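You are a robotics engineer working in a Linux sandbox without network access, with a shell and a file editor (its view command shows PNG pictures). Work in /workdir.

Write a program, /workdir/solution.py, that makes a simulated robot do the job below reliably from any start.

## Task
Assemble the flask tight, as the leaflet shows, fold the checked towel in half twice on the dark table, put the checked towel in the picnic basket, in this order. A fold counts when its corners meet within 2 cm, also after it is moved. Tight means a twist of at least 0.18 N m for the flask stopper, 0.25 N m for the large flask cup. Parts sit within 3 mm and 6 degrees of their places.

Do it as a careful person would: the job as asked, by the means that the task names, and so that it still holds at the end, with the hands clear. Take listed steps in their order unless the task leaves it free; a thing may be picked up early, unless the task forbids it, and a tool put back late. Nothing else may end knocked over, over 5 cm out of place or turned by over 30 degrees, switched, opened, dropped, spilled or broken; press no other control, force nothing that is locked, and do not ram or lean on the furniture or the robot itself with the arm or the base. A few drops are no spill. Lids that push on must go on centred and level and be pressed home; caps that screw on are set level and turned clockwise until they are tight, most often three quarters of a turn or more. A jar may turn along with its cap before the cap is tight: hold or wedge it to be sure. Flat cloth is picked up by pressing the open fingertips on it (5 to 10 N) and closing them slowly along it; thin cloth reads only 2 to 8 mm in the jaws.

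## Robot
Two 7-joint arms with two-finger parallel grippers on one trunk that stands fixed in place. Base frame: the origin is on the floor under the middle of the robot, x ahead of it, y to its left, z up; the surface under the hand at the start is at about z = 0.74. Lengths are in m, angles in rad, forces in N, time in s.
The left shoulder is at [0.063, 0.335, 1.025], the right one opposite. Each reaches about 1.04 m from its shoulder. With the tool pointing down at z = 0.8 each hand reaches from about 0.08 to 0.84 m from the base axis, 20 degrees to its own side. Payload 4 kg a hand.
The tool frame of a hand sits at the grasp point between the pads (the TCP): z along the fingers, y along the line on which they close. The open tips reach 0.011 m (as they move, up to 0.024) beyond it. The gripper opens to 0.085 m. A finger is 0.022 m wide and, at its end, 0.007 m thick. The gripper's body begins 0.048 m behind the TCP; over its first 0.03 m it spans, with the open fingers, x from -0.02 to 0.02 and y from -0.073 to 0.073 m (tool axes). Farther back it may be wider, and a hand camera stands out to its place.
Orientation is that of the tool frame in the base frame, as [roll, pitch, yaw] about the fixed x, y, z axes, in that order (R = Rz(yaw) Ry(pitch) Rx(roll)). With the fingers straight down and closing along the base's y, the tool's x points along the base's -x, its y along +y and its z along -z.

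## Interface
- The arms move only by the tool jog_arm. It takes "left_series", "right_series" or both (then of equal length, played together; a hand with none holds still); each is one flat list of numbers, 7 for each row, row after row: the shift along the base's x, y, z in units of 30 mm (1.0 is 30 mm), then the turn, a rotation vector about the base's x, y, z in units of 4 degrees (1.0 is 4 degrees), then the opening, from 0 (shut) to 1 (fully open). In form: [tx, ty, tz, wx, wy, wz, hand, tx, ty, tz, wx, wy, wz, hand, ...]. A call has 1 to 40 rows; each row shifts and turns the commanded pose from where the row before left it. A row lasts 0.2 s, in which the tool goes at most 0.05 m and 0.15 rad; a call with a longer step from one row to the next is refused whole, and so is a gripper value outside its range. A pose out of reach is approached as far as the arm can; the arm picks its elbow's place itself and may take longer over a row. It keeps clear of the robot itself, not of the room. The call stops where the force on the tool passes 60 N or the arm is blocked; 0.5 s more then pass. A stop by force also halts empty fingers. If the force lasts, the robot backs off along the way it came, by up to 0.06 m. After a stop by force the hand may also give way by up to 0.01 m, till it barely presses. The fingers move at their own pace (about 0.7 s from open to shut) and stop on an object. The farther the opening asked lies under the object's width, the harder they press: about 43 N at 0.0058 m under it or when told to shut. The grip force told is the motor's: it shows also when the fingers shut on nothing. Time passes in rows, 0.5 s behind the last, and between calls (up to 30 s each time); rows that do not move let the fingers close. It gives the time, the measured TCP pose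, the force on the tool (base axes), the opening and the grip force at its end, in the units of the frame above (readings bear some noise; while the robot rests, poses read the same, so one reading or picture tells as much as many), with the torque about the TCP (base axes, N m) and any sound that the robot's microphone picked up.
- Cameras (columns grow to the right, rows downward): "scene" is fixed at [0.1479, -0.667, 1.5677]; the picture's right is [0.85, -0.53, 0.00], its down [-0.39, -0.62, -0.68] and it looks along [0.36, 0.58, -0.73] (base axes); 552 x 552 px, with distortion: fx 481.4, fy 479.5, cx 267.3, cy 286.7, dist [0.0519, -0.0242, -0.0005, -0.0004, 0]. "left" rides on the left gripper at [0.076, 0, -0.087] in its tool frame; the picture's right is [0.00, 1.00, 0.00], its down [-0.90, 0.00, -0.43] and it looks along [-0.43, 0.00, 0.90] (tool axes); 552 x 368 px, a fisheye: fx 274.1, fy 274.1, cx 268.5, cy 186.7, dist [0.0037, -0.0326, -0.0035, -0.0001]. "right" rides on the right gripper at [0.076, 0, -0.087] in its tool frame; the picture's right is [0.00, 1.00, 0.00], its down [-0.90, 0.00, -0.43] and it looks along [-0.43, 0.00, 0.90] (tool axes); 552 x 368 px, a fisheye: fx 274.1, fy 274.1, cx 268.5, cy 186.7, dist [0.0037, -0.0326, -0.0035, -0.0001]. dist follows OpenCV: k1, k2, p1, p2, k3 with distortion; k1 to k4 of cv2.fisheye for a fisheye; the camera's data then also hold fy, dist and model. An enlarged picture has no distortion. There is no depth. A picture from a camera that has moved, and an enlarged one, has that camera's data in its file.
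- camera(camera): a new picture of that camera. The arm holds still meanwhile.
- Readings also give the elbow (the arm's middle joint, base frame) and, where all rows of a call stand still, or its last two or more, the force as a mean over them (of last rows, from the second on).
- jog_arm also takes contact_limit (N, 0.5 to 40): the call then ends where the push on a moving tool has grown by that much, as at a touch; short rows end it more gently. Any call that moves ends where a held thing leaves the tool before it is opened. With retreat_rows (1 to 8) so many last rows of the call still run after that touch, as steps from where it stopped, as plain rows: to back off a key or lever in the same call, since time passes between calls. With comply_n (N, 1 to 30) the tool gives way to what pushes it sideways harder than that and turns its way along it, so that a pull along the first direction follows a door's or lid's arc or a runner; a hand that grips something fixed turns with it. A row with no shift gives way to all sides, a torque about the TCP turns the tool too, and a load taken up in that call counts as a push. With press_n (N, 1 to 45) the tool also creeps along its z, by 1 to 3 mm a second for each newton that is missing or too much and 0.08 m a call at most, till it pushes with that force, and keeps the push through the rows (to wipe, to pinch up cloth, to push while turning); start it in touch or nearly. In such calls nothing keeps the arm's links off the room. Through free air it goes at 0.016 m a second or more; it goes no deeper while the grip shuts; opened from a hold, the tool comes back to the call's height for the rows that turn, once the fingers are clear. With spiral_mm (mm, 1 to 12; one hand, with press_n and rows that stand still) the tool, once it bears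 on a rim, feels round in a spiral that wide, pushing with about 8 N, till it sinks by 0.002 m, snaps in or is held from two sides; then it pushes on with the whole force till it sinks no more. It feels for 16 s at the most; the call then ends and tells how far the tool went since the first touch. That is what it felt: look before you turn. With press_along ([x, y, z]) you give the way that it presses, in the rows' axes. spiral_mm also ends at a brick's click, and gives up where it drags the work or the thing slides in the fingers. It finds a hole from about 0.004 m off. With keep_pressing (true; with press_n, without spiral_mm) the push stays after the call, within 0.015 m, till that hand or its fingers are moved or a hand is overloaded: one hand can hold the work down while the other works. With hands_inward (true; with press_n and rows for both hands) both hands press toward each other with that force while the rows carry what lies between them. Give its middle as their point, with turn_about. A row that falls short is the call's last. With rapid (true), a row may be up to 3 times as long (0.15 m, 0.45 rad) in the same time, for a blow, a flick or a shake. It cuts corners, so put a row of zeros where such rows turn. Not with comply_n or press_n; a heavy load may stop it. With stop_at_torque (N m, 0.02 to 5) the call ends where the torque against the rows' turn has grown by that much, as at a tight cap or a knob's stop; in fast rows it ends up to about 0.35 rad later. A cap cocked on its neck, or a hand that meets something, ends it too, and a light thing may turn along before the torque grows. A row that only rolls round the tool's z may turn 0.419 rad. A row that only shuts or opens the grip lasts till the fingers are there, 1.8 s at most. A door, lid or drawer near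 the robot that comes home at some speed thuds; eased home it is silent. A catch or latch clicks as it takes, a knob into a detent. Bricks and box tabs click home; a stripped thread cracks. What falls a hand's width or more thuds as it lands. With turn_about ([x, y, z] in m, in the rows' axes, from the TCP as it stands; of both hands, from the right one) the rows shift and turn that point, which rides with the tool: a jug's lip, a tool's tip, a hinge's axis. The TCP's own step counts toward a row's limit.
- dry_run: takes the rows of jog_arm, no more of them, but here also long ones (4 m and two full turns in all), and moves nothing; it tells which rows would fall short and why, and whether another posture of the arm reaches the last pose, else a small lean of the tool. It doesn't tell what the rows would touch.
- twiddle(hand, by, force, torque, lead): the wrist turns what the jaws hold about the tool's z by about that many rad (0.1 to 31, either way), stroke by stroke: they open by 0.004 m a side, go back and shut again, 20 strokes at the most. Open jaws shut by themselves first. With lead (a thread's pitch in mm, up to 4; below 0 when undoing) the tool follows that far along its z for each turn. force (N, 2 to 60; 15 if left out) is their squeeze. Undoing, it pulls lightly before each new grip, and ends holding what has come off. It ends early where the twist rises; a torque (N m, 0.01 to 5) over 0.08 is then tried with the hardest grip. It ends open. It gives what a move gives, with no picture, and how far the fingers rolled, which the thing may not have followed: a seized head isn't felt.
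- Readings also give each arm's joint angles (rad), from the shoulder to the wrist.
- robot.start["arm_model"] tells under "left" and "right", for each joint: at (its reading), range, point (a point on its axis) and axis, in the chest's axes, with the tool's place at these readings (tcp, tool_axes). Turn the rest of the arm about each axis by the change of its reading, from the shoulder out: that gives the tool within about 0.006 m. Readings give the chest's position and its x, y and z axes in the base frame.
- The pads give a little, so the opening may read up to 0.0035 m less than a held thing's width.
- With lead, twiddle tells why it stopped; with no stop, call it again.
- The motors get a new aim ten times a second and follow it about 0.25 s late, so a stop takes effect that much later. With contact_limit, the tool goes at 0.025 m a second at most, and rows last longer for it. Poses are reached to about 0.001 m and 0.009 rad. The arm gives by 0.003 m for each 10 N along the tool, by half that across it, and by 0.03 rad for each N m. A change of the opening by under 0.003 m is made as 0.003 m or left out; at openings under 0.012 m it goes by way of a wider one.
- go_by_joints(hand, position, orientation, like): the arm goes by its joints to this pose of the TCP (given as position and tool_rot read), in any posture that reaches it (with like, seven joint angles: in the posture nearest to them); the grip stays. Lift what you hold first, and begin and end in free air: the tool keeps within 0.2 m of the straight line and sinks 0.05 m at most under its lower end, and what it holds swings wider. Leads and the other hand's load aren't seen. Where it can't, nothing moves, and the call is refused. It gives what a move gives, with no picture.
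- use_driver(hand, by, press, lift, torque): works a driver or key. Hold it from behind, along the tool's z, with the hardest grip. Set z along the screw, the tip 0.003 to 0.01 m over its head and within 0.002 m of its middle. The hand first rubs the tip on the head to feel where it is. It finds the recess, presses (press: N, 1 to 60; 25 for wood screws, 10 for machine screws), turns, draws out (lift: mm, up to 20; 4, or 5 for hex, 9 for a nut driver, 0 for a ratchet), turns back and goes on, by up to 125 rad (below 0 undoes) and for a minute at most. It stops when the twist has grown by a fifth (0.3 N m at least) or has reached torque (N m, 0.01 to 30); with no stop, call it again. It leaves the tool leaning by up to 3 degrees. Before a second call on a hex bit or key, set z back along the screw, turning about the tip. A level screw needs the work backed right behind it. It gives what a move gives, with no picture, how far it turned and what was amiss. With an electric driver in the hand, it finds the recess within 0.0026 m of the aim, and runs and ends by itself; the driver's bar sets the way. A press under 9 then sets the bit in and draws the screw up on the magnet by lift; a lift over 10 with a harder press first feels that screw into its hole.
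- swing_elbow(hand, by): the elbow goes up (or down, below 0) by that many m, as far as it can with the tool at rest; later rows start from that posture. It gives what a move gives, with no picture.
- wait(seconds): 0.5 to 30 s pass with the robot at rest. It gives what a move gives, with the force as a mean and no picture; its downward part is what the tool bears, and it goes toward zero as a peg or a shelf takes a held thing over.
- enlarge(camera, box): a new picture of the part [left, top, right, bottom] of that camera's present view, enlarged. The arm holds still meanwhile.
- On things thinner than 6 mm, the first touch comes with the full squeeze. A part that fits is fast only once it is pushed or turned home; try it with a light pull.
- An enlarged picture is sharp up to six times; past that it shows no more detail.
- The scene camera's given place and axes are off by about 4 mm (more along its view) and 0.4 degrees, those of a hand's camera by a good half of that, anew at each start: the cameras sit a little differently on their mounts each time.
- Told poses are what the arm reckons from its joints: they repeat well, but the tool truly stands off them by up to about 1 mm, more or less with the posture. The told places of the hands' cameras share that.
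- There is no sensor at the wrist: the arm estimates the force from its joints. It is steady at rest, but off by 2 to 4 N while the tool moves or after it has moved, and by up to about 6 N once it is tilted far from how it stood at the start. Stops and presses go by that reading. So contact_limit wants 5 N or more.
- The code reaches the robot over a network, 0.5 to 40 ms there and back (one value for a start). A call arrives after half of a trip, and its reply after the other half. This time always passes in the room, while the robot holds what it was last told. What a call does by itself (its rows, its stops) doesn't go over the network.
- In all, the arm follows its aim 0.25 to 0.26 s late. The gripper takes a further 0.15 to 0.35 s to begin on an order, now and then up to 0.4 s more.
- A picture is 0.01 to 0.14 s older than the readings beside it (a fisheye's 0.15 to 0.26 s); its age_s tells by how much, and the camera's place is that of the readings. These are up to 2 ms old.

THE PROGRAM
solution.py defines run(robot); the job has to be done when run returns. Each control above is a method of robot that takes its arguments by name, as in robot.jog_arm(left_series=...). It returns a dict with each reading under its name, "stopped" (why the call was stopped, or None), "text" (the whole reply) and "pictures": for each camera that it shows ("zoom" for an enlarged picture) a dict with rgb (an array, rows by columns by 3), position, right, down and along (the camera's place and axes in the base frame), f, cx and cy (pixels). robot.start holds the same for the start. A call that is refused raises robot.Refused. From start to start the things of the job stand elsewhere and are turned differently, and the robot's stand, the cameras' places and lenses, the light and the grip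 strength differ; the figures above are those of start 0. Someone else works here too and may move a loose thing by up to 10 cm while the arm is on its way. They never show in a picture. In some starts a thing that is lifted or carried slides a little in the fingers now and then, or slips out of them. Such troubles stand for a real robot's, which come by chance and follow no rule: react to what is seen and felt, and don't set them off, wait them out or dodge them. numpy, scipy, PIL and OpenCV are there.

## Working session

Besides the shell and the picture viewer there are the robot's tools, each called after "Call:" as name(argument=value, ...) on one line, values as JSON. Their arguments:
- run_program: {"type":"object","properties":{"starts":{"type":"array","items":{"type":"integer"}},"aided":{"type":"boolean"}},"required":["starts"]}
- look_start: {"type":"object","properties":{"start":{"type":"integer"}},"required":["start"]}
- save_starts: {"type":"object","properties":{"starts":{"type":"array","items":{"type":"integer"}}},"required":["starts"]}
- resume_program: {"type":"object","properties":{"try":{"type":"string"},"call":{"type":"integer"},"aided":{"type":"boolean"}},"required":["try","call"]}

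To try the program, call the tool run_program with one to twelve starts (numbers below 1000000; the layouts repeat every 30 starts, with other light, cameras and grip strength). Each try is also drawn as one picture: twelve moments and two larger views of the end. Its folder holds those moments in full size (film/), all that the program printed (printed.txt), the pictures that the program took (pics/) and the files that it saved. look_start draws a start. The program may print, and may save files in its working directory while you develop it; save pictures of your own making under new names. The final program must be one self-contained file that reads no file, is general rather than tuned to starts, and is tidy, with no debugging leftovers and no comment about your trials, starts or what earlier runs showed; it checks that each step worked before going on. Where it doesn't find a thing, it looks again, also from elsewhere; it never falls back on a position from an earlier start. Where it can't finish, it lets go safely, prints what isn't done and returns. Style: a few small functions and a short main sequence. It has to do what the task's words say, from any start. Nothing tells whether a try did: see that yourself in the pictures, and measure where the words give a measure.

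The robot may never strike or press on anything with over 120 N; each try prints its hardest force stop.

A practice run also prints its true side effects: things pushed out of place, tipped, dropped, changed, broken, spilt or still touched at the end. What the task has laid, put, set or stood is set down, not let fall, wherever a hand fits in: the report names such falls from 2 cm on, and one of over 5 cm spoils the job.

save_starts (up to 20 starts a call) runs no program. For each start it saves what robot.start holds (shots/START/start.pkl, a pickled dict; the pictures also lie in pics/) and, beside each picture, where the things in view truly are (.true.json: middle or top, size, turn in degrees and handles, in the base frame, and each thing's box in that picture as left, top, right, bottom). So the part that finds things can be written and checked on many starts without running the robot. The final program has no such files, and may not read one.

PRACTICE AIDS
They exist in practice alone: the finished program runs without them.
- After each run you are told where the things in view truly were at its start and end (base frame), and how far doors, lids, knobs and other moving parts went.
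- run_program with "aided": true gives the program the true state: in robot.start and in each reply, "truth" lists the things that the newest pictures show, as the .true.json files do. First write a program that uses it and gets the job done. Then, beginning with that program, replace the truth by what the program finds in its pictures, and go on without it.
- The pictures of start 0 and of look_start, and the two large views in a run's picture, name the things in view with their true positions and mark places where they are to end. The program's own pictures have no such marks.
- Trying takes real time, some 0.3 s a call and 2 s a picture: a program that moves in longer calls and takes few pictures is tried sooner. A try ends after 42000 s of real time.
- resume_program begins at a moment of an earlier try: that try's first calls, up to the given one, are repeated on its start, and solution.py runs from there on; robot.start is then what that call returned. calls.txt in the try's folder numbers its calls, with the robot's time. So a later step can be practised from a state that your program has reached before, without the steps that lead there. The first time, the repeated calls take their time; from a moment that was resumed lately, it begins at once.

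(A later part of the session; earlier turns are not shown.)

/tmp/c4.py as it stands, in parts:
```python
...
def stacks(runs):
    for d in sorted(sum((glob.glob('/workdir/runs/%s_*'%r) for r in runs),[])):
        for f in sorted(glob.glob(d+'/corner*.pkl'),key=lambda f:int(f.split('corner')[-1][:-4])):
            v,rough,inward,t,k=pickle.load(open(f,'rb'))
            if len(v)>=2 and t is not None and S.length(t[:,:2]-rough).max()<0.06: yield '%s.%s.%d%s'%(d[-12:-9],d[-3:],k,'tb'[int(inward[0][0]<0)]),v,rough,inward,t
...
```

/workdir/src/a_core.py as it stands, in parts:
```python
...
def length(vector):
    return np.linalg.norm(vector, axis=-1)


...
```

View /tmp/m.png

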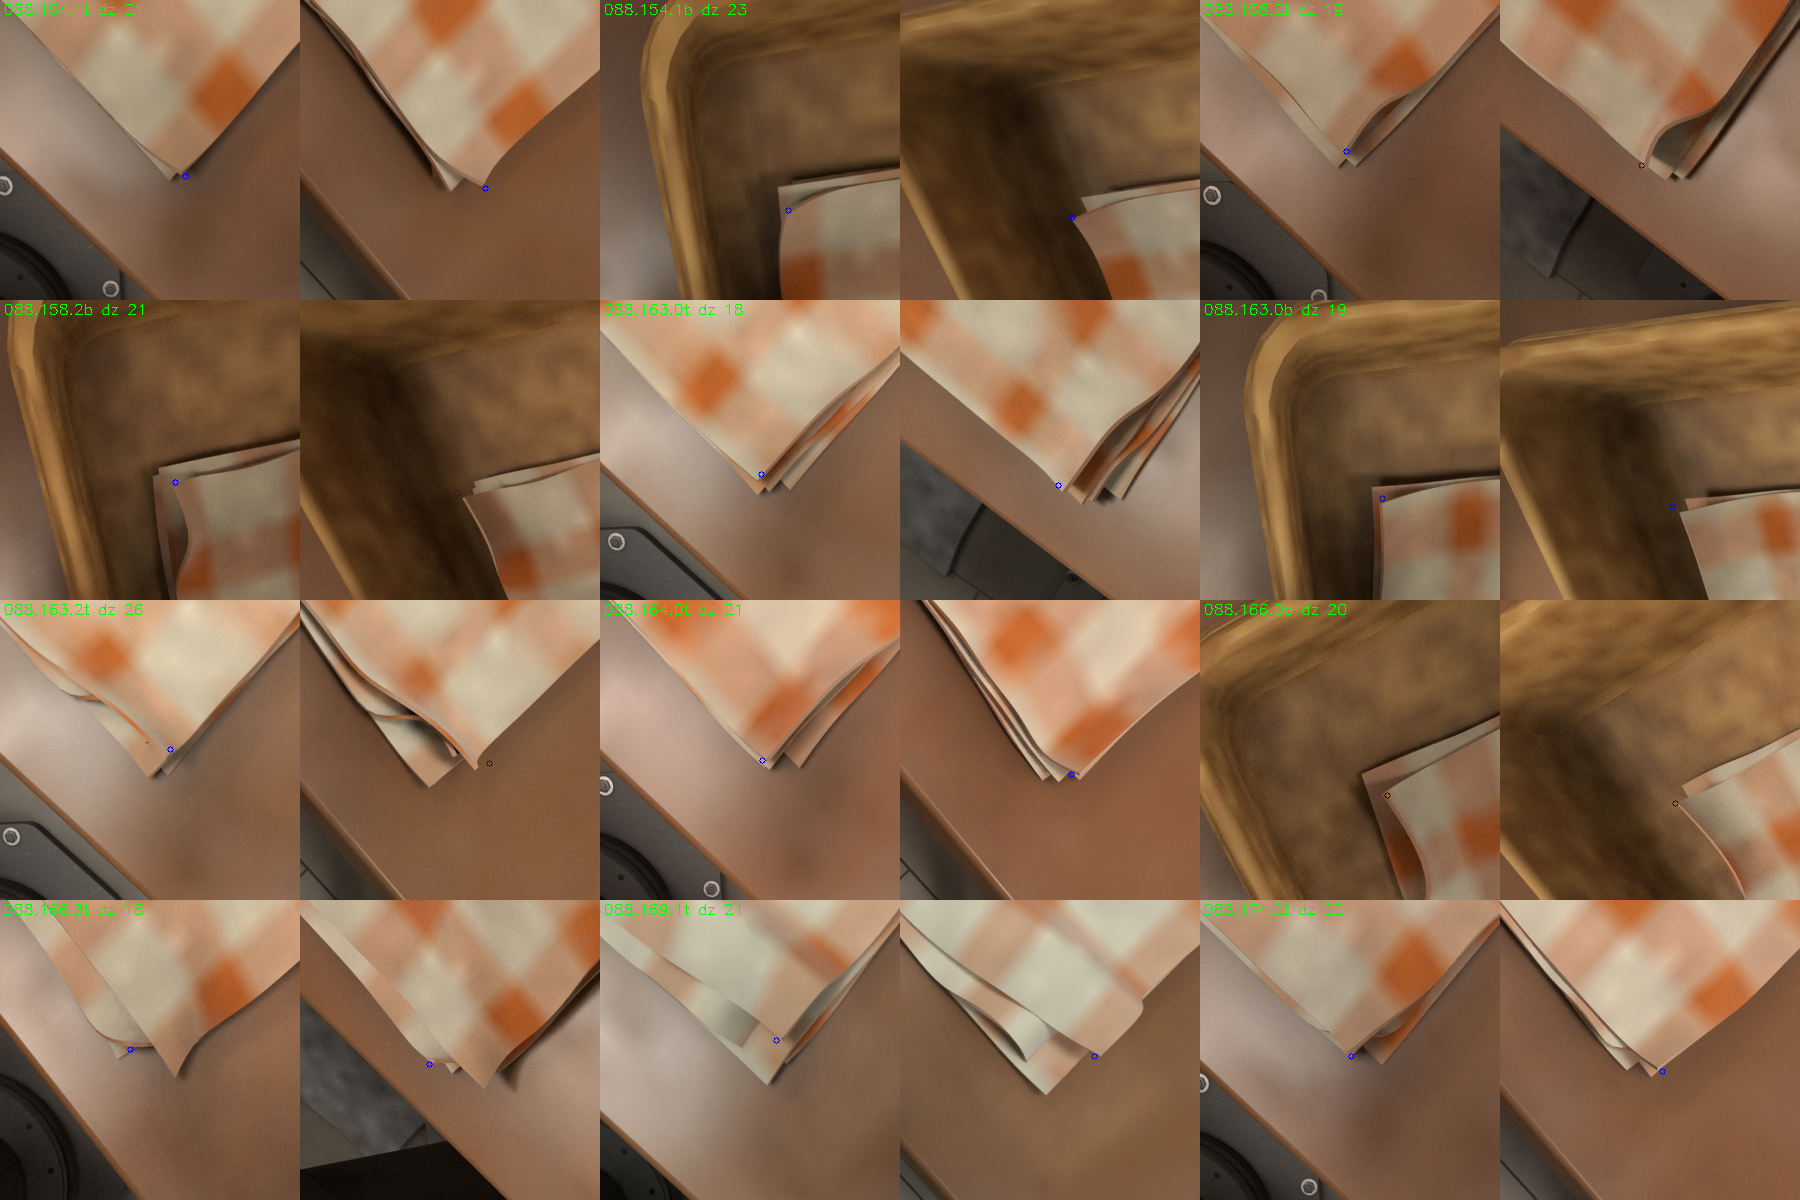

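```bash
cd /workdir && cat > /tmp/c5.py <<'EOF'
import sys; sys.path.insert(0,'/tmp')
from c4 import *
for tag,v,rough,inward,t in stacks(['083','088']):
    q=np.column_stack([(t[:,:2]-rough)@inward.T,t[:,2]])*1000; q-=q.min(0); s=q[:,:2].sum(1)/2**.5
    G=S.length(q[:,None]-q).max()
    if G<14 or G>32: continue
    p=lambda k:(k*q[:,2]-s).max()
    o=np.argsort(-q[:,2])
    print(tag,'G %.0f'%G,'top->bottom',str(np.round(q[o]).astype(int).tolist()).replace(' ',''),'h',[round((p(b)-p(a))/(b-a)) for a,b in((0.65,1.5),(0.9,1.8),(1.2,2.3))])
EOF
python3 /tmp/c5.py
```

```text
083.122.3t G 22 top->bottom [[7,7,3],[4,9,3],[15,0,1],[0,16,0]] h [3, 3, 3]
083.126.1t G 16 top->bottom [[0,11,5],[1,13,3],[9,0,0],[1,11,0]] h [5, 5, 5]
083.127.0t G 28 top->bottom [[16,3,8],[20,0,6],[0,19,4],[18,6,0]] h [8, 8, 8]
083.127.1t G 30 top->bottom [[13,0,5],[0,0,3],[29,11,2],[28,11,0]] h [3, 3, 3]
083.127.2t G 22 top->bottom [[5,0,19],[6,6,15],[0,9,0],[6,2,0]] h [19, 19, 19]
083.131.1t G 19 top->bottom [[5,12,14],[1,10,7],[10,0,0],[0,13,0]] h [14, 14, 14]
083.135.2t G 18 top->bottom [[0,9,13],[2,2,2],[1,7,2],[9,0,0]] h [13, 13, 13]
083.142.1t G 14 top->bottom [[0,2,14],[0,0,3],[1,5,2],[3,2,0]] h [14, 14, 14]
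088.153.3t G 24 top->bottom [[13,0,14],[2,1,7],[0,16,2],[0,8,0]] h [11, 14, 14]
088.153.3b G 25 top->bottom [[12,0,16],[2,0,7],[2,13,0],[0,15,0]] h [14, 16, 16]
088.154.1t G 22 top->bottom [[3,0,21],[0,1,8],[1,5,5],[2,6,0]] h [21, 21, 21]
088.154.1b G 25 top->bottom [[7,0,23],[1,0,11],[1,4,4],[0,8,0]] h [23, 23, 23]
088.154.2b G 15 top->bottom [[10,0,10],[0,9,4],[1,7,3],[7,8,0]] h [10, 10, 10]
088.154.3t G 14 top->bottom [[4,3,6],[6,0,3],[0,7,2],[12,0,0]] h [6, 6, 6]
088.158.2t G 19 top->bottom [[4,4,19],[4,0,2],[0,4,2],[7,2,0]] h [19, 19, 19]
088.158.2b G 21 top->bottom [[6,6,21],[0,2,4],[2,0,3],[3,4,0]] h [21, 21, 21]
088.163.0t G 21 top->bottom [[3,10,18],[0,7,8],[3,5,7],[8,0,0]] h [18, 18, 18]
088.163.0b G 19 top->bottom [[4,2,19],[0,0,9],[0,1,6],[6,1,0]] h [19, 19, 19]
088.163.2t G 27 top->bottom [[8,5,26],[7,11,22],[0,5,9],[5,0,0]] h [26, 26, 26]
088.163.2b G 18 top->bottom [[7,0,17],[5,3,16],[0,4,5],[4,4,0]] h [17, 17, 17]
088.164.0t G 21 top->bottom [[1,9,21],[0,7,8],[7,0,4],[0,8,0]] h [21, 21, 21]
088.164.1t G 22 top->bottom [[0,6,17],[1,6,15],[3,0,4],[4,19,0]] h [17, 17, 17]
088.166.0t G 15 top->bottom [[5,5,14],[0,2,2],[2,5,1],[5,0,0]] h [14, 14, 14]
088.166.0b G 20 top->bottom [[7,3,20],[0,0,2],[1,6,1],[6,2,0]] h [20, 20, 20]
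088.166.3t G 23 top->bottom [[6,15,18],[11,0,13],[15,4,4],[0,15,0]] h [14, 15, 17]
088.169.0t G 15 top->bottom [[0,9,10],[8,0,1],[5,11,1],[4,4,0]] h [10, 10, 10]
088.169.0b G 15 top->bottom [[3,3,15],[0,0,2],[2,5,2],[2,0,0]] h [15, 15, 15]
088.169.1t G 24 top->bottom [[10,5,21],[8,1,3],[0,0,3],[3,14,0]] h [21, 21, 21]
088.171.0b G 16 top->bottom [[5,8,4],[12,0,2],[1,10,1],[0,5,0]] h [0, 2, 3]
088.171.1t G 18 top->bottom [[0,10,6],[0,13,4],[6,6,0],[12,0,0]] h [6, 6, 6]
088.171.2t G 14 top->bottom [[3,0,14],[0,6,3],[1,3,0],[5,1,0]] h [14, 14, 14]
088.171.2b G 18 top->bottom [[4,9,15],[0,11,5],[4,3,0],[9,0,0]] h [15, 15, 15]
088.174.2t G 25 top->bottom [[0,10,22],[6,13,14],[1,9,1],[6,0,0]] h [22, 22, 22]
088.177.0t G 21 top->bottom [[2,8,15],[0,7,8],[9,0,6],[1,19,0]] h [15, 15, 15]
088.177.0b G 21 top->bottom [[5,0,18],[1,1,9],[10,1,2],[0,8,0]] h [18, 18, 18]
088.177.1t G 25 top->bottom [[7,18,17],[0,12,6],[11,0,0],[6,10,0]] h [15, 17, 17]
```

```bash
cd /workdir; ls; wc -l src/*.py dev/*.py | tail -40; cat mk.sh
```

```text
__pycache__
dev
mk.sh
pics
runs
shots
solution.py
src
start0
    17 dev/tab.py
    17 dev/tables.py
     1 dev/var.py
    58 dev/x1.py
    26 dev/x10.py
     7 dev/x11.py
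     6 dev/x12.py
    19 dev/x13.py
    11 dev/x14.py
    14 dev/x15.py
     8 dev/x16.py
     2 dev/x17.py
    33 dev/x18.py
    17 dev/x19.py
    10 dev/x2.py
    45 dev/x20.py
    16 dev/x21.py
    14 dev/x22.py
    38 dev/x23.py
    20 dev/x24.py
    15 dev/x25.py
    18 dev/x26.py
    21 dev/x27.py
    36 dev/x28.py
    16 dev/x29.py
    10 dev/x3.py
     7 dev/x30.py
    17 dev/x31.py
     3 dev/x32.py
   118 dev/x33.py
     9 dev/x34.py
    47 dev/x35.py
    31 dev/x36.py
    10 dev/x4.py
     4 dev/x5.py
    27 dev/x6.py
    20 dev/x7.py
    16 dev/x8.py
     8 dev/x9.py
 12089 total
#!/bin/sh
cat src/*.py dev/dbg.py "$@" > solution.py && python3 -m py_compile solution.py
```

```bash
cd /workdir; cat src/a_core.py src/b_see.py
```

```text
"""Assemble the tea flask, fold the checked towel twice and lay it in the picnic basket."""
import itertools
from collections import namedtuple
from contextlib import suppress

import cv2
import numpy as np
from scipy import ndimage, optimize
from scipy.spatial.transform import Rotation

TABLE = 0.74                                # height of the table top
STAND = 0.16                                # how far the robot's own stand reaches ahead
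JAWS = 0.085                                # widest opening
LENS = np.array([0.076, 0.0, -0.087])       # hand camera in the tool frame
PALM = 0.047                                # from the TCP back to the gripper's body
UPPER, FORE = 0.421, 0.314                  # lengths of upper arm and forearm
UP = np.array([0.0, 0.0, 1.0])
FLIP = np.diag([1.0, -1.0, -1.0])


class Failure(Exception):
    """A step could not be done."""


class Mishap(Failure):
    """A step went wrong, but is worth another try."""


# ---------------------------------------------------------------- geometry

def at(xy, height):
    """The point that lies so high above the table."""
    return np.array([xy[0], xy[1], TABLE + height])


def heading(angle):
    return np.array([np.cos(angle), np.sin(angle)])


def bearing(vector):
    return np.arctan2(vector[1], vector[0])


def wrap(angle):
    return (angle + np.pi) % (2 * np.pi) - np.pi


def length(vector):
    return np.linalg.norm(vector, axis=-1)


def unit(vector):
    return vector / length(vector)


def tool_axes(attitude):
    """Tool frame for (yaw, pitch, roll). At zero it points down with its camera on the +x side;
    pitch swings the fingertips toward the camera's side, roll swings them to the left of it."""
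    yaw, pitch, roll = attitude
    return Rotation.from_euler("ZYX", [yaw, -pitch, roll]).as_matrix() @ FLIP


def tip_reach(width):
    """How far the fingertips stand beyond the TCP at this opening."""
    return np.sqrt(0.0575 ** 2 - (width / 2 - 0.0052) ** 2) - 0.0333


# ---------------------------------------------------------------- arms

class Arm:
    """One arm with its gripper and camera; both arms share one dict of readings."""

    def __init__(self, robot, side, readings):
        self.robot, self.side, self.readings = robot, side, readings
        self.winding = -1 if side == "left" else 1
        self.shoulder = np.array([0.06, -0.33 * self.winding, 1.025])
        self.width = min(self.opening, JAWS)
        self.lens_error = np.zeros(3)
        self.load = self.wood = None
        self.lens = self.picture()
        self.lens_axes = {name: self.axes.T @ self.lens[name] for name in ("right", "down", "along")}
        self.resync()

    def read(self, name):
        return np.array(self.readings[f"{self.side}_{name}"])

    @property
    def position(self):
        return self.read("position")

    @property
    def axes(self):
        return Rotation.from_euler("xyz", self.read("tool_rot")).as_matrix()

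    @property
    def opening(self):
        return float(self.read("opening"))

    @property
    def clock(self):
        return self.readings["clock"]

    def call(self, control, **arguments):
        try:
            reply = getattr(self.robot, control)(**arguments)
        except self.robot.Refused as refusal:
            log("REFUSED", control, str(refusal)[:200])
            raise Mishap(f"{control} was refused: {refusal}") from refusal
        self.readings.update(reply)
        return reply

    def resync(self):
        """Take the measured pose as the commanded one, with the yaw wound as the last joint is."""
        yaw, pitch, roll = Rotation.from_matrix(self.axes @ FLIP).as_euler("ZYX")
        wrist = self.position - 0.31 * self.axes[:, 2]
        wound = bearing(wrist - self.read("elbow")) + self.winding * self.read("joint angles")[6]
        self.aim = self.position
        self.attitude = np.array([wound + wrap(yaw - wound), -pitch, roll])

    def posture(self, position, attitude, margin=0.0):
        """The joint angles for a pose with the elbow straight up, or None if it is too near or too far."""
        axes = tool_axes(attitude)
        span = position - 0.31 * axes[:, 2] - self.shoulder
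        reach = length(span)
        if not 0.245 + margin < reach < 0.735 - margin:
            return None
        lean = np.arccos(span[2] / reach) - np.arccos((reach ** 2 + UPPER ** 2 - FORE ** 2) / (2 * UPPER * reach))
        bend = np.arccos((reach ** 2 - UPPER ** 2 - FORE ** 2) / (2 * UPPER * FORE))
        forearm = Rotation.from_euler("ZY", [bearing(span), lean + bend])
        roll, flex, spin = (forearm.inv() * Rotation.from_matrix(axes @ np.diag([-1, -1, 1]))).as_euler("ZYZ")
        if abs(roll) > np.pi / 2:
            roll, flex, spin = wrap(roll + np.pi), -flex, wrap(spin + np.pi)
        return np.array([bearing(span) * self.winding, lean, 0, bend, -roll * self.winding, flex, -spin * self.winding])

    def reaches(self, position, attitude, margin=0.015):
        """Whether the arm gets to this pose with some play left in its joints."""
        joints = self.posture(position, attitude, margin)
        return joints is not None and abs(joints[5]) < 1.95 and abs(attitude[0] - joints[0] * self.winding) < 2.7

    def swing(self, position, attitude):
        """Go by the joints to a pose in free air, or just above it, ending with the elbow up; True if that worked."""
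        for goal in (position + rise * UP for rise in (0, 0.02, 0.04) if self.reaches(position + rise * UP, attitude, 0)):
            try:
                reply = self.call("go_by_joints", hand=self.side, position=goal.tolist(), like=self.posture(goal, attitude).tolist(),
                                  orientation=Rotation.from_matrix(tool_axes(attitude)).as_euler("xyz").tolist())
            except Mishap:
                continue
            self.aim, self.attitude = goal, np.array(attitude)
            if reply["stopped"]:
                self.resync()
            return not reply["stopped"]
        return False

    def rows(self, poses, widths=None):
        """Rows of jog_arm that lead through these (position, attitude) poses."""
        rows, here, axes = [], self.aim, tool_axes(self.attitude)
        for (position, attitude), width in zip(poses, widths or [self.width] * len(poses)):
            turned = tool_axes(attitude)
            turn = Rotation.from_matrix(turned @ axes.T).as_rotvec(degrees=True)
            rows += [*(position - here) / 0.03, *turn / 4, width / JAWS]
            here, axes = position, turned
        return [float(value) for value in rows]

    def line(self, position=None, attitude=None, step=0.04, count=None, start=None):
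        """Evenly spaced poses from the present (or the given) pose to another."""
        here, held = start or (self.aim, self.attitude)
        position = here if position is None else np.asarray(position, float)
        attitude = held if attitude is None else np.asarray(attitude, float)
        count = count or int(max(length(position - here) / step, np.abs(attitude - held).sum() / 0.14)) + 1
        return [(here + (position - here) * k / count, held + (attitude - held) * k / count)
                for k in range(1, count + 1)]

    def go(self, position=None, attitude=None, step=0.04, pause=0, **options):
        poses = self.line(position, attitude, step)
        return play({self: poses + poses[-1:] * pause}, **options)

    def grip(self, width):
        self.width = float(np.clip(width, 0, JAWS))
        return self.go()

    def settle(self, position, attitude):
        """Go to a pose and trim away what the joints' friction leaves over."""
        self.go(position, attitude, pause=1)
        for _ in range(4):
            miss = position - self.position
            lean = Rotation.from_matrix(tool_axes(attitude) @ self.axes.T).as_rotvec()
            if length(miss[:2]) < 0.0004 and length(lean[:2]) < 0.005:
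                break
            row = [*0.7 * miss / 0.03, *0.5 * np.degrees(lean) / 4, self.width / JAWS]
            self.call("jog_arm", **{f"{self.side}_series": [float(value) for value in row]})

    def corrected(self, view):
        return dict(view, position=view["position"] - self.axes @ self.lens_error)

    def picture(self):
        return self.corrected(self.call("camera", camera=self.side)["pictures"][self.side])

    def close_up(self, centre, radius):
        """An enlarged picture of the level disc around this point."""
        camera = dict(self.lens, position=self.position + self.axes @ LENS,
                      **{name: self.axes @ axis for name, axis in self.lens_axes.items()})
        outline = project(camera, centre + radius * SPOKES)
        box = np.clip([outline.min(0), outline.max(0)], 0, camera["rgb"].shape[1::-1]).ravel()
        return self.corrected(self.call("enlarge", camera=self.side, box=[int(v) for v in box])["pictures"]["zoom"])


def play(paths, **options):
    """Move one arm or both through their poses; True if all of them were reached."""
    count = max(map(len, paths.values()))
    paths = {arm: poses + poses[-1:] * (count - len(poses)) for arm, poses in paths.items()}
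    for first in range(0, count, 40):
        part = {arm: poses[first:first + 40] for arm, poses in paths.items()}
        series = {f"{arm.side}_series": arm.rows(poses) for arm, poses in part.items()}
        reply = next(iter(paths)).call("jog_arm", **series, **options)
        arrived = not reply["stopped"] and "out of reach" not in reply["text"]
        for arm, poses in part.items():
            arm.aim, arm.attitude = poses[-1]
            if not arrived or "press_n" in options:
                arm.resync()
        if not arrived:
            return False
    return True


# ---------------------------------------------------------------- pictures

SPOKES = np.array([[*heading(angle), 0] for angle in np.linspace(0, 2 * np.pi, 72, endpoint=False)])


def project(camera, points):
    """Pixel (column, row) of base-frame points."""
    offset = np.asarray(points) - camera["position"]
    x, y, z = (offset @ camera[name] for name in ("right", "down", "along"))
    if camera.get("model") == "fisheye":
        off_axis = np.hypot(x, y) + 1e-9
        angle = np.arctan2(off_axis, z)
        scale = angle * np.polyval([*camera["dist"][::-1], 1], angle ** 2) / off_axis
    else:
        scale = 1 / np.maximum(z, 1e-6)
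    return np.stack([camera["cx"] + camera["f"] * x * scale,
                     camera["cy"] + camera.get("fy", camera["f"]) * y * scale], -1)


def sample(camera, points, image=None):
    """What the picture (or an image of the same view) shows at a 2-d array of points."""
    image = camera["rgb"] if image is None else image
    pixels = project(camera, points).astype(np.float32)
    return cv2.remap(image.astype(np.float32), pixels, None, cv2.INTER_LINEAR, borderMode=cv2.BORDER_REPLICATE)


def rim_contrast(camera, centre, radii):
    """For each radius, how strongly the colour changes across that circle, all the way round."""
    polar = np.sqrt(sample(camera, centre + SPOKES[:, None] * radii[:, None]))
    return length(np.gradient(cv2.GaussianBlur(polar, (7, 1), 1.3), axis=1).mean(0))


def fit_rims(camera, guess, rims, span=0.006):
    """Centre of the level concentric rims near the guess, and how clear they are."""
    def contrast(shift, pitch):
        radii = np.arange(min(rims) - 0.0012, max(rims) + 0.0012, pitch)
        profile = rim_contrast(camera, guess + np.append(shift, 0) / 1000, radii)
        return sum(profile[np.abs(radii - rim) < 0.0007].max() for rim in rims)

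    steps = np.arange(-span, span + 1e-6, 0.001) * 1000
    rough = max((np.array([x, y]) for x in steps for y in steps), key=lambda shift: contrast(shift, 0.0004))
    simplex = rough + [[0, 0], [0.5, 0], [0, 0.5]]
    best = optimize.minimize(lambda shift: -contrast(shift, 0.0001), rough, method="Nelder-Mead",
                             options={"initial_simplex": simplex, "xatol": 0.02, "fatol": 1e-3})
    return guess + np.append(best.x, 0) / 1000, -best.fun


def in_view(camera, points):
    """Which points a hand camera sees past its open fingers."""
    column, row = np.moveaxis(project(camera, points), -1, 0)
    u, v = (column - camera["cx"]) / camera["f"], (row - camera["cy"]) / camera["f"]
    return (np.hypot(u, v) < 0.93) & (row > 1) & (v < 0.5) & ((v < 0.11) | (np.abs(u) < 0.26))


def tones(rgb, wood):
    """Log lightness, redness and blueness, each against the table's colour."""
    red, green, blue = np.moveaxis(np.log((rgb + 4.0) / (wood + 4.0)), -1, 0)
    return np.stack([green, red - green, blue - green], -1).astype(np.float32)


def wood_colour(camera):
    """The table's colour in this picture."""
    pixels = camera["rgb"][::3, ::3].reshape(-1, 3).astype(float) + 1
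    red, green, blue = pixels.T
    brown = (red > 1.25 * green) & (red < 1.65 * green) & (green > 1.2 * blue) & (green < 1.7 * blue) & (red > 45)
    return np.median(pixels[brown] if brown.sum() > 200 else pixels, axis=0)


def blend(views, points, feature=lambda image: image):
    """The tones (or a feature of them) at a 2-d array of points, mostly from the pictures that look steeply on them."""
    total, weight = 0, 1e-9
    for view in views:
        rays = view["position"] - points
        share = (in_view(view, points) * (rays[..., 2] / length(rays)) ** 4)[..., None]
        total += share * feature(tones(sample(view, points), wood_colour(view)))
        weight += share
    return total / weight


def edginess(image):
    """The log strength of the clearest edge near each cell."""
    image = cv2.GaussianBlur(image * np.float32([0.6, 1.5, 1]), (0, 0), 1)
    edges = length(np.concatenate(np.gradient(image, axis=(0, 1)), -1))
    return np.log(cv2.dilate(edges, disc(2)) + 0.005)[..., None]


def annulus(inner, outer, pitch):
    """A filter that takes the mean between two radii."""
    steps = np.arange(-round(outer / pitch) - 1, round(outer / pitch) + 2) * pitch
    radius = np.hypot(*np.meshgrid(steps, steps))
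    weights = np.clip(np.minimum(radius - inner, outer - radius) / pitch + 0.5, 0, 1)
    return (weights / weights.sum()).astype(np.float32)


def disc(radius):
    return cv2.getStructuringElement(cv2.MORPH_ELLIPSE, (2 * radius + 1, 2 * radius + 1))


class Grid:
    """Square cells over a stretch of the table; the first index runs along x."""

    def __init__(self, low, high, pitch):
        self.low, self.pitch = np.array(low, float), pitch
        self.xy = np.stack(np.meshgrid(*(np.arange(a, b, pitch) for a, b in zip(low, high)), indexing="ij"), -1)
        self.shape = self.xy.shape[:2]

    def level(self, height):
        return np.dstack([self.xy, np.full(self.shape, TABLE + height)])

    def places(self, cells):
        """Where these cells lie, given in OpenCV's order."""
        return self.low + cells.reshape(-1, 2)[:, ::-1] * self.pitch

    def lookup(self, values, xy):
        index = np.moveaxis((np.asarray(xy)[..., :2] - self.low) / self.pitch, -1, 0)
        return ndimage.map_coordinates(values, index.reshape(2, -1), order=1, mode="nearest").reshape(index.shape[1:])


def hull(mask):
    """The filled convex hull of a mask."""
    filled = np.zeros(mask.shape, np.uint8)
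    if mask.any():
        cv2.fillConvexPoly(filled, cv2.convexHull(cv2.findNonZero(mask.astype(np.uint8))), 1)
    return filled > 0


def blobs(mask):
    """The connected pieces of a mask, largest first."""
    labels, count = ndimage.label(mask)
    sizes = np.bincount(labels.ravel())[1:]
    return [labels == index + 1 for index in np.argsort(-sizes)[:20]] if count else []


def largest(mask):
    if not mask.any():
        raise Mishap("a picture did not show what it should")
    return blobs(mask)[0]


def morph(mask, operation, radius):
    return cv2.morphologyEx(mask.astype(np.uint8), operation, disc(radius)) > 0


def peaks(grid, score, least, count):
    """The places of the highest separate peaks of a score."""
    cells = np.argwhere((score == ndimage.maximum_filter(score, round(0.04 / grid.pitch))) & (score > least))
    cells = sorted(map(tuple, cells), key=lambda cell: -score[cell])[:count]
    V["scores"] = [score[cell] for cell in cells]
    return [grid.xy[cell] for cell in cells]


# ---------------------------------------------------------------- the flask's parts

# Sizes in m. radius: of the outline; waist: where the pads take it, so far (hold) under its top;
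# hole, rim: radii of the top face; tone: that face's colour, as tones() gives it; clear: the least contrast of its rims;
# seat: height of the part's foot in the finished flask; thread: how far it screws down to that.
Part = namedtuple("Part", "name radius waist hold hole rim height tone clear seat thread")
FLASK = Part("tea flask", 0.0303, 0.0234, 0.028, 0.0148, 0.0176, 0.162, (0.55, -0.32, 0.29), 0.27, 0.000, 0)
SLEEVE = Part("cork sleeve", 0.0303, 0.0303, 0.008, 0.0273, 0.0303, 0.060, (0.25, -0.04, -0.05), 0.25, 0.030, 0)
BAND = Part("grip band", 0.0303, 0.0303, 0.010, 0.0273, 0.0303, 0.018, (0.42, -0.08, -0.65), 0.3, 0.090, 0)
RING = Part("shoulder ring", 0.0282, 0.0282, 0.008, 0.0239, 0.0282, 0.010, (0.15, 0.20, -0.12), 0.3, 0.130, 0)
INFUSER = Part("leaf infuser", 0.0173, 0.0173, 0.005, 0.0109, 0.0173, 0.050, (0.70, -0.31, 0.31), 0.45, 0.120, 0)
SEAL = Part("stopper seal", 0.0174, 0.0174, 0.007, 0.0079, 0.0174, 0.012, (-0.30, 0.65, 0.23), 0.4, 0.167, 0)
STOPPER = Part("flask stopper", 0.0174, 0.0174, 0.011, 0, 0.0172, 0.023, (-0.15, -0.28, 0.29), 0.4, 0.170, 0.006)
SMALL_CUP = Part("small flask cup", 0.0222, 0.0222, 0.020, 0, 0.0219, 0.048, (0.95, -0.32, 0.28), 0.7, 0.150, 0)
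LARGE_CUP = Part("large flask cup", 0.0270, 0.0270, 0.020, 0, 0.0267, 0.062, (0.20, -0.65, 0.14), 0.15, 0.140, 0.0045)
PARTS = (SLEEVE, BAND, RING, INFUSER, SEAL, STOPPER, SMALL_CUP, LARGE_CUP)
TWISTS = {STOPPER.name: 0.3, LARGE_CUP.name: 0.4}       # N m; well over what counts as tight
LEAD = 0.003                                # pitch of both threads
TONE_WEIGHTS = np.array([0.4, 1.5, 1.0], np.float32)

# A part that has fallen over. hue: the redness and blueness of its side; light: the range of its lightness;
# profile: (radius, height) from the foot up; grip: the (radius, height) where it is taken;
# tilts: the angles from upright at which it may have come to rest.
Shape = namedtuple("Shape", "hue light profile grip tilts")
LYING, UPSIDE_DOWN = np.pi / 2, np.pi
SHAPES = {
    FLASK.name: Shape((-0.6, 0.06), (-3, 3), ((0.0295, 0), (0.0295, 0.03), (0.026, 0.03), (0.026, 0.13)),
                      (0.0267, 0.085), (LYING,)),
    SLEEVE.name: Shape((-0.02, -0.15), (-0.8, 3), ((0.0303, 0), (0.0303, 0.06)), (0.0303, 0.03), (LYING,)),
    BAND.name: Shape((-0.06, -0.7), (-0.8, 3), ((0.0303, 0), (0.0303, 0.018)), (0.0303, 0.009), (LYING,)),
    RING.name: Shape((0.22, -0.18), (-0.8, 3), ((0.0282, 0), (0.0282, 0.01)), (0.0282, 0.005), (LYING,)),
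    INFUSER.name: Shape((-0.27, 0.23), (-3, 3), ((0.014, 0), (0.014, 0.042), (0.0173, 0.042), (0.0173, 0.05)),
                        (0.0173, 0.044), (LYING - 0.1, UPSIDE_DOWN)),
    SEAL.name: Shape((0.6, 0.2), (-3, 0.3), ((0.0095, 0), (0.0095, 0.005), (0.0174, 0.005), (0.0174, 0.012)),
                     (0.0174, 0.007), (LYING, UPSIDE_DOWN)),
    STOPPER.name: Shape((-0.25, 0.24), (-3, -0.1), ((0.007, 0), (0.007, 0.007), (0.0174, 0.007), (0.0174, 0.023)),
                        (0.0174, 0.015), (0.6, LYING, UPSIDE_DOWN)),
    SMALL_CUP.name: Shape((-0.27, 0.22), (-0.3, 3), ((0.0222, 0), (0.0222, 0.048)), (0.0222, 0.024), (LYING, UPSIDE_DOWN)),
    LARGE_CUP.name: Shape((-0.6, 0.06), (-3, 3), ((0.027, 0), (0.027, 0.062)), (0.027, 0.031), (LYING, UPSIDE_DOWN))}


def rims_of(part):
    return [radius for radius in (part.hole, part.rim) if radius]


def stray(image, part):
    """How far these tones lie from that of the part's top."""
    return length((image - np.float32(part.tone)) * TONE_WEIGHTS)


def likeness(part, image, pitch):
    """For each cell of a level view in tones, how much it looks like the middle of the part's top."""
    def mean(values, inner, outer):
        return cv2.filter2D(values, -1, annulus(inner, outer, pitch))

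    radius = 0.022 if part is FLASK else part.rim
    inner = part.hole + 0.0007 if part.hole else -1
    face = mean(image, inner, radius - 0.0007)
    contrast = [length(face - mean(image, radius + 0.002, radius + 0.006))]
    if part.hole:
        contrast.append(length(face - mean(image, part.hole - 0.005, part.hole - 0.001)))
    contrast = np.minimum(np.mean(contrast, 0), 2 * np.min(contrast, 0)).clip(0, 0.6 if part.hole else 0.3)
    return contrast - 2 * mean(stray(image, part), inner, radius - 0.0007)


def candidates(part, views, on_table):
    """The likeliest places of an upright part in these hand pictures, best first."""
    grid = Grid((0.2, -0.8), (0.95, 0.85), 0.002)
    total, weight = np.zeros(grid.shape), np.zeros(grid.shape)
    points = grid.level(part.height)
    for view in views:
        row, column = ((view["position"][:2] - grid.low) / grid.pitch).astype(int)
        window = np.s_[max(row - 140, 0):row + 140, max(column - 130, 0):max(column + 130, 1)]
        seen = cv2.erode(in_view(view, points[window]).astype(np.uint8), disc(int(part.radius / grid.pitch)),
                         borderValue=0)
        rays = view["position"] - points[window]
        share = seen * (rays[..., 2] / length(rays)) ** 6
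        total[window] += share * likeness(part, tones(sample(view, points[window]), wood_colour(view)), grid.pitch)
        weight[window] += share
    return peaks(grid, np.where((weight > 0.05) & on_table(grid.xy), total / (weight + 1e-9), -9), -0.6, 3)


def hue_share(image, shape):
    """From 0 for the table to 1 where these tones are those of the part's side."""
    ratio = (image[..., 1] + 1j * image[..., 2]) / complex(*shape.hue)
    lit = (shape.light[0] < image[..., 0]) & (image[..., 0] < shape.light[1])
    return np.float32(lit * np.clip(2.2 * (ratio.real - 0.48), 0, 1) * np.clip(3 - 4.5 * np.abs(np.angle(ratio)), 0, 1))


def extent(part):
    """How far a part reaches from its middle."""
    return np.hypot(part.radius, part.height / 2)


def fallen_candidates(part, views, on_table):
    """The likeliest places of a part that may lie any way up, best first."""
    grid, blur = Grid((0.2, -0.8), (0.95, 0.85), 0.003), extent(part) / 0.006
    share = hue_share(blend(views, grid.level(part.radius)), SHAPES[part.name])
    score = ndimage.gaussian_filter(share, blur) - ndimage.gaussian_filter(share, 2 * blur)
    return peaks(grid, score * on_table(grid.xy), 0.06, 3)


def grip_height(shape, tilt):
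    """How high above the table a part's grip lies when it rests at this tilt."""
    return max(radius * np.sin(tilt) - (height - shape.grip[1]) * np.cos(tilt) for radius, height in shape.profile)


def silhouette(lens, grid, shape, grip, tilt, toward):
    """The cells of the table that a part hides from the lens, with its grip at this point and tilted that way."""
    axes = Rotation.from_euler("ZY", [toward, tilt]).as_matrix()
    rays = np.array([grip + (radius * SPOKES + (height - shape.grip[1]) * UP) @ axes.T - lens
                     for radius, height in shape.profile])
    circles = ((lens + rays * (TABLE - lens[2]) / rays[..., 2:])[..., 1::-1] - grid.low[::-1]) / grid.pitch
    mask = np.zeros(grid.shape, np.uint8)
    for pair in zip(circles, circles[1:]):
        cv2.fillConvexPoly(mask, cv2.convexHull(np.int32(16 * np.vstack(pair))), 1, shift=4)
    return mask > 0


def fit_silhouette(camera, wood, part, xy):
    """(merit, xy of the grip, tilt, toward) for the resting pose near xy that best explains a close-up."""
    shape, lens, play_cells = SHAPES[part.name], camera["position"], max(30, int(700 * extent(part)))
    grid = Grid(xy - 1.3 * extent(part) - 0.035, xy + 1.3 * extent(part) + 0.035, 0.0007)
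    share = hue_share(tones(sample(camera, grid.level(0), cv2.blur(camera["rgb"], (3, 3))), wood), shape)
    fits = []
    for tilt in shape.tilts:
        height = grip_height(shape, tilt)
        for toward in [0] if tilt == UPSIDE_DOWN else np.arange(0, 2 * np.pi, 0.0025 / extent(part)):
            grip = xy + (shape.grip[1] - shape.profile[-1][1] / 2) * np.sin(tilt) * heading(toward)
            mask = silhouette(lens, grid, shape, at(grip, height), tilt, toward)[(slice(play_cells, -play_cells),) * 2]
            inner, outer = mask & ~morph(mask, cv2.MORPH_ERODE, 4), morph(mask, cv2.MORPH_DILATE, 4) & ~mask
            response = cv2.matchTemplate(share, np.float32(inner / inner.sum() - outer / outer.sum()), cv2.TM_CCORR)
            shift = (np.array(cv2.minMaxLoc(response)[3][::-1]) - play_cells) * grid.pitch
            fits.append((response.max(), grip + shift * (1 - height / (lens[2] - TABLE)), tilt, toward))
    V["fits"] = [(round(max(f[0] for f in fits if f[2] == t), 2), round(t, 1)) for t in shape.tilts]
    return max(fits, key=lambda fit: fit[0])
```

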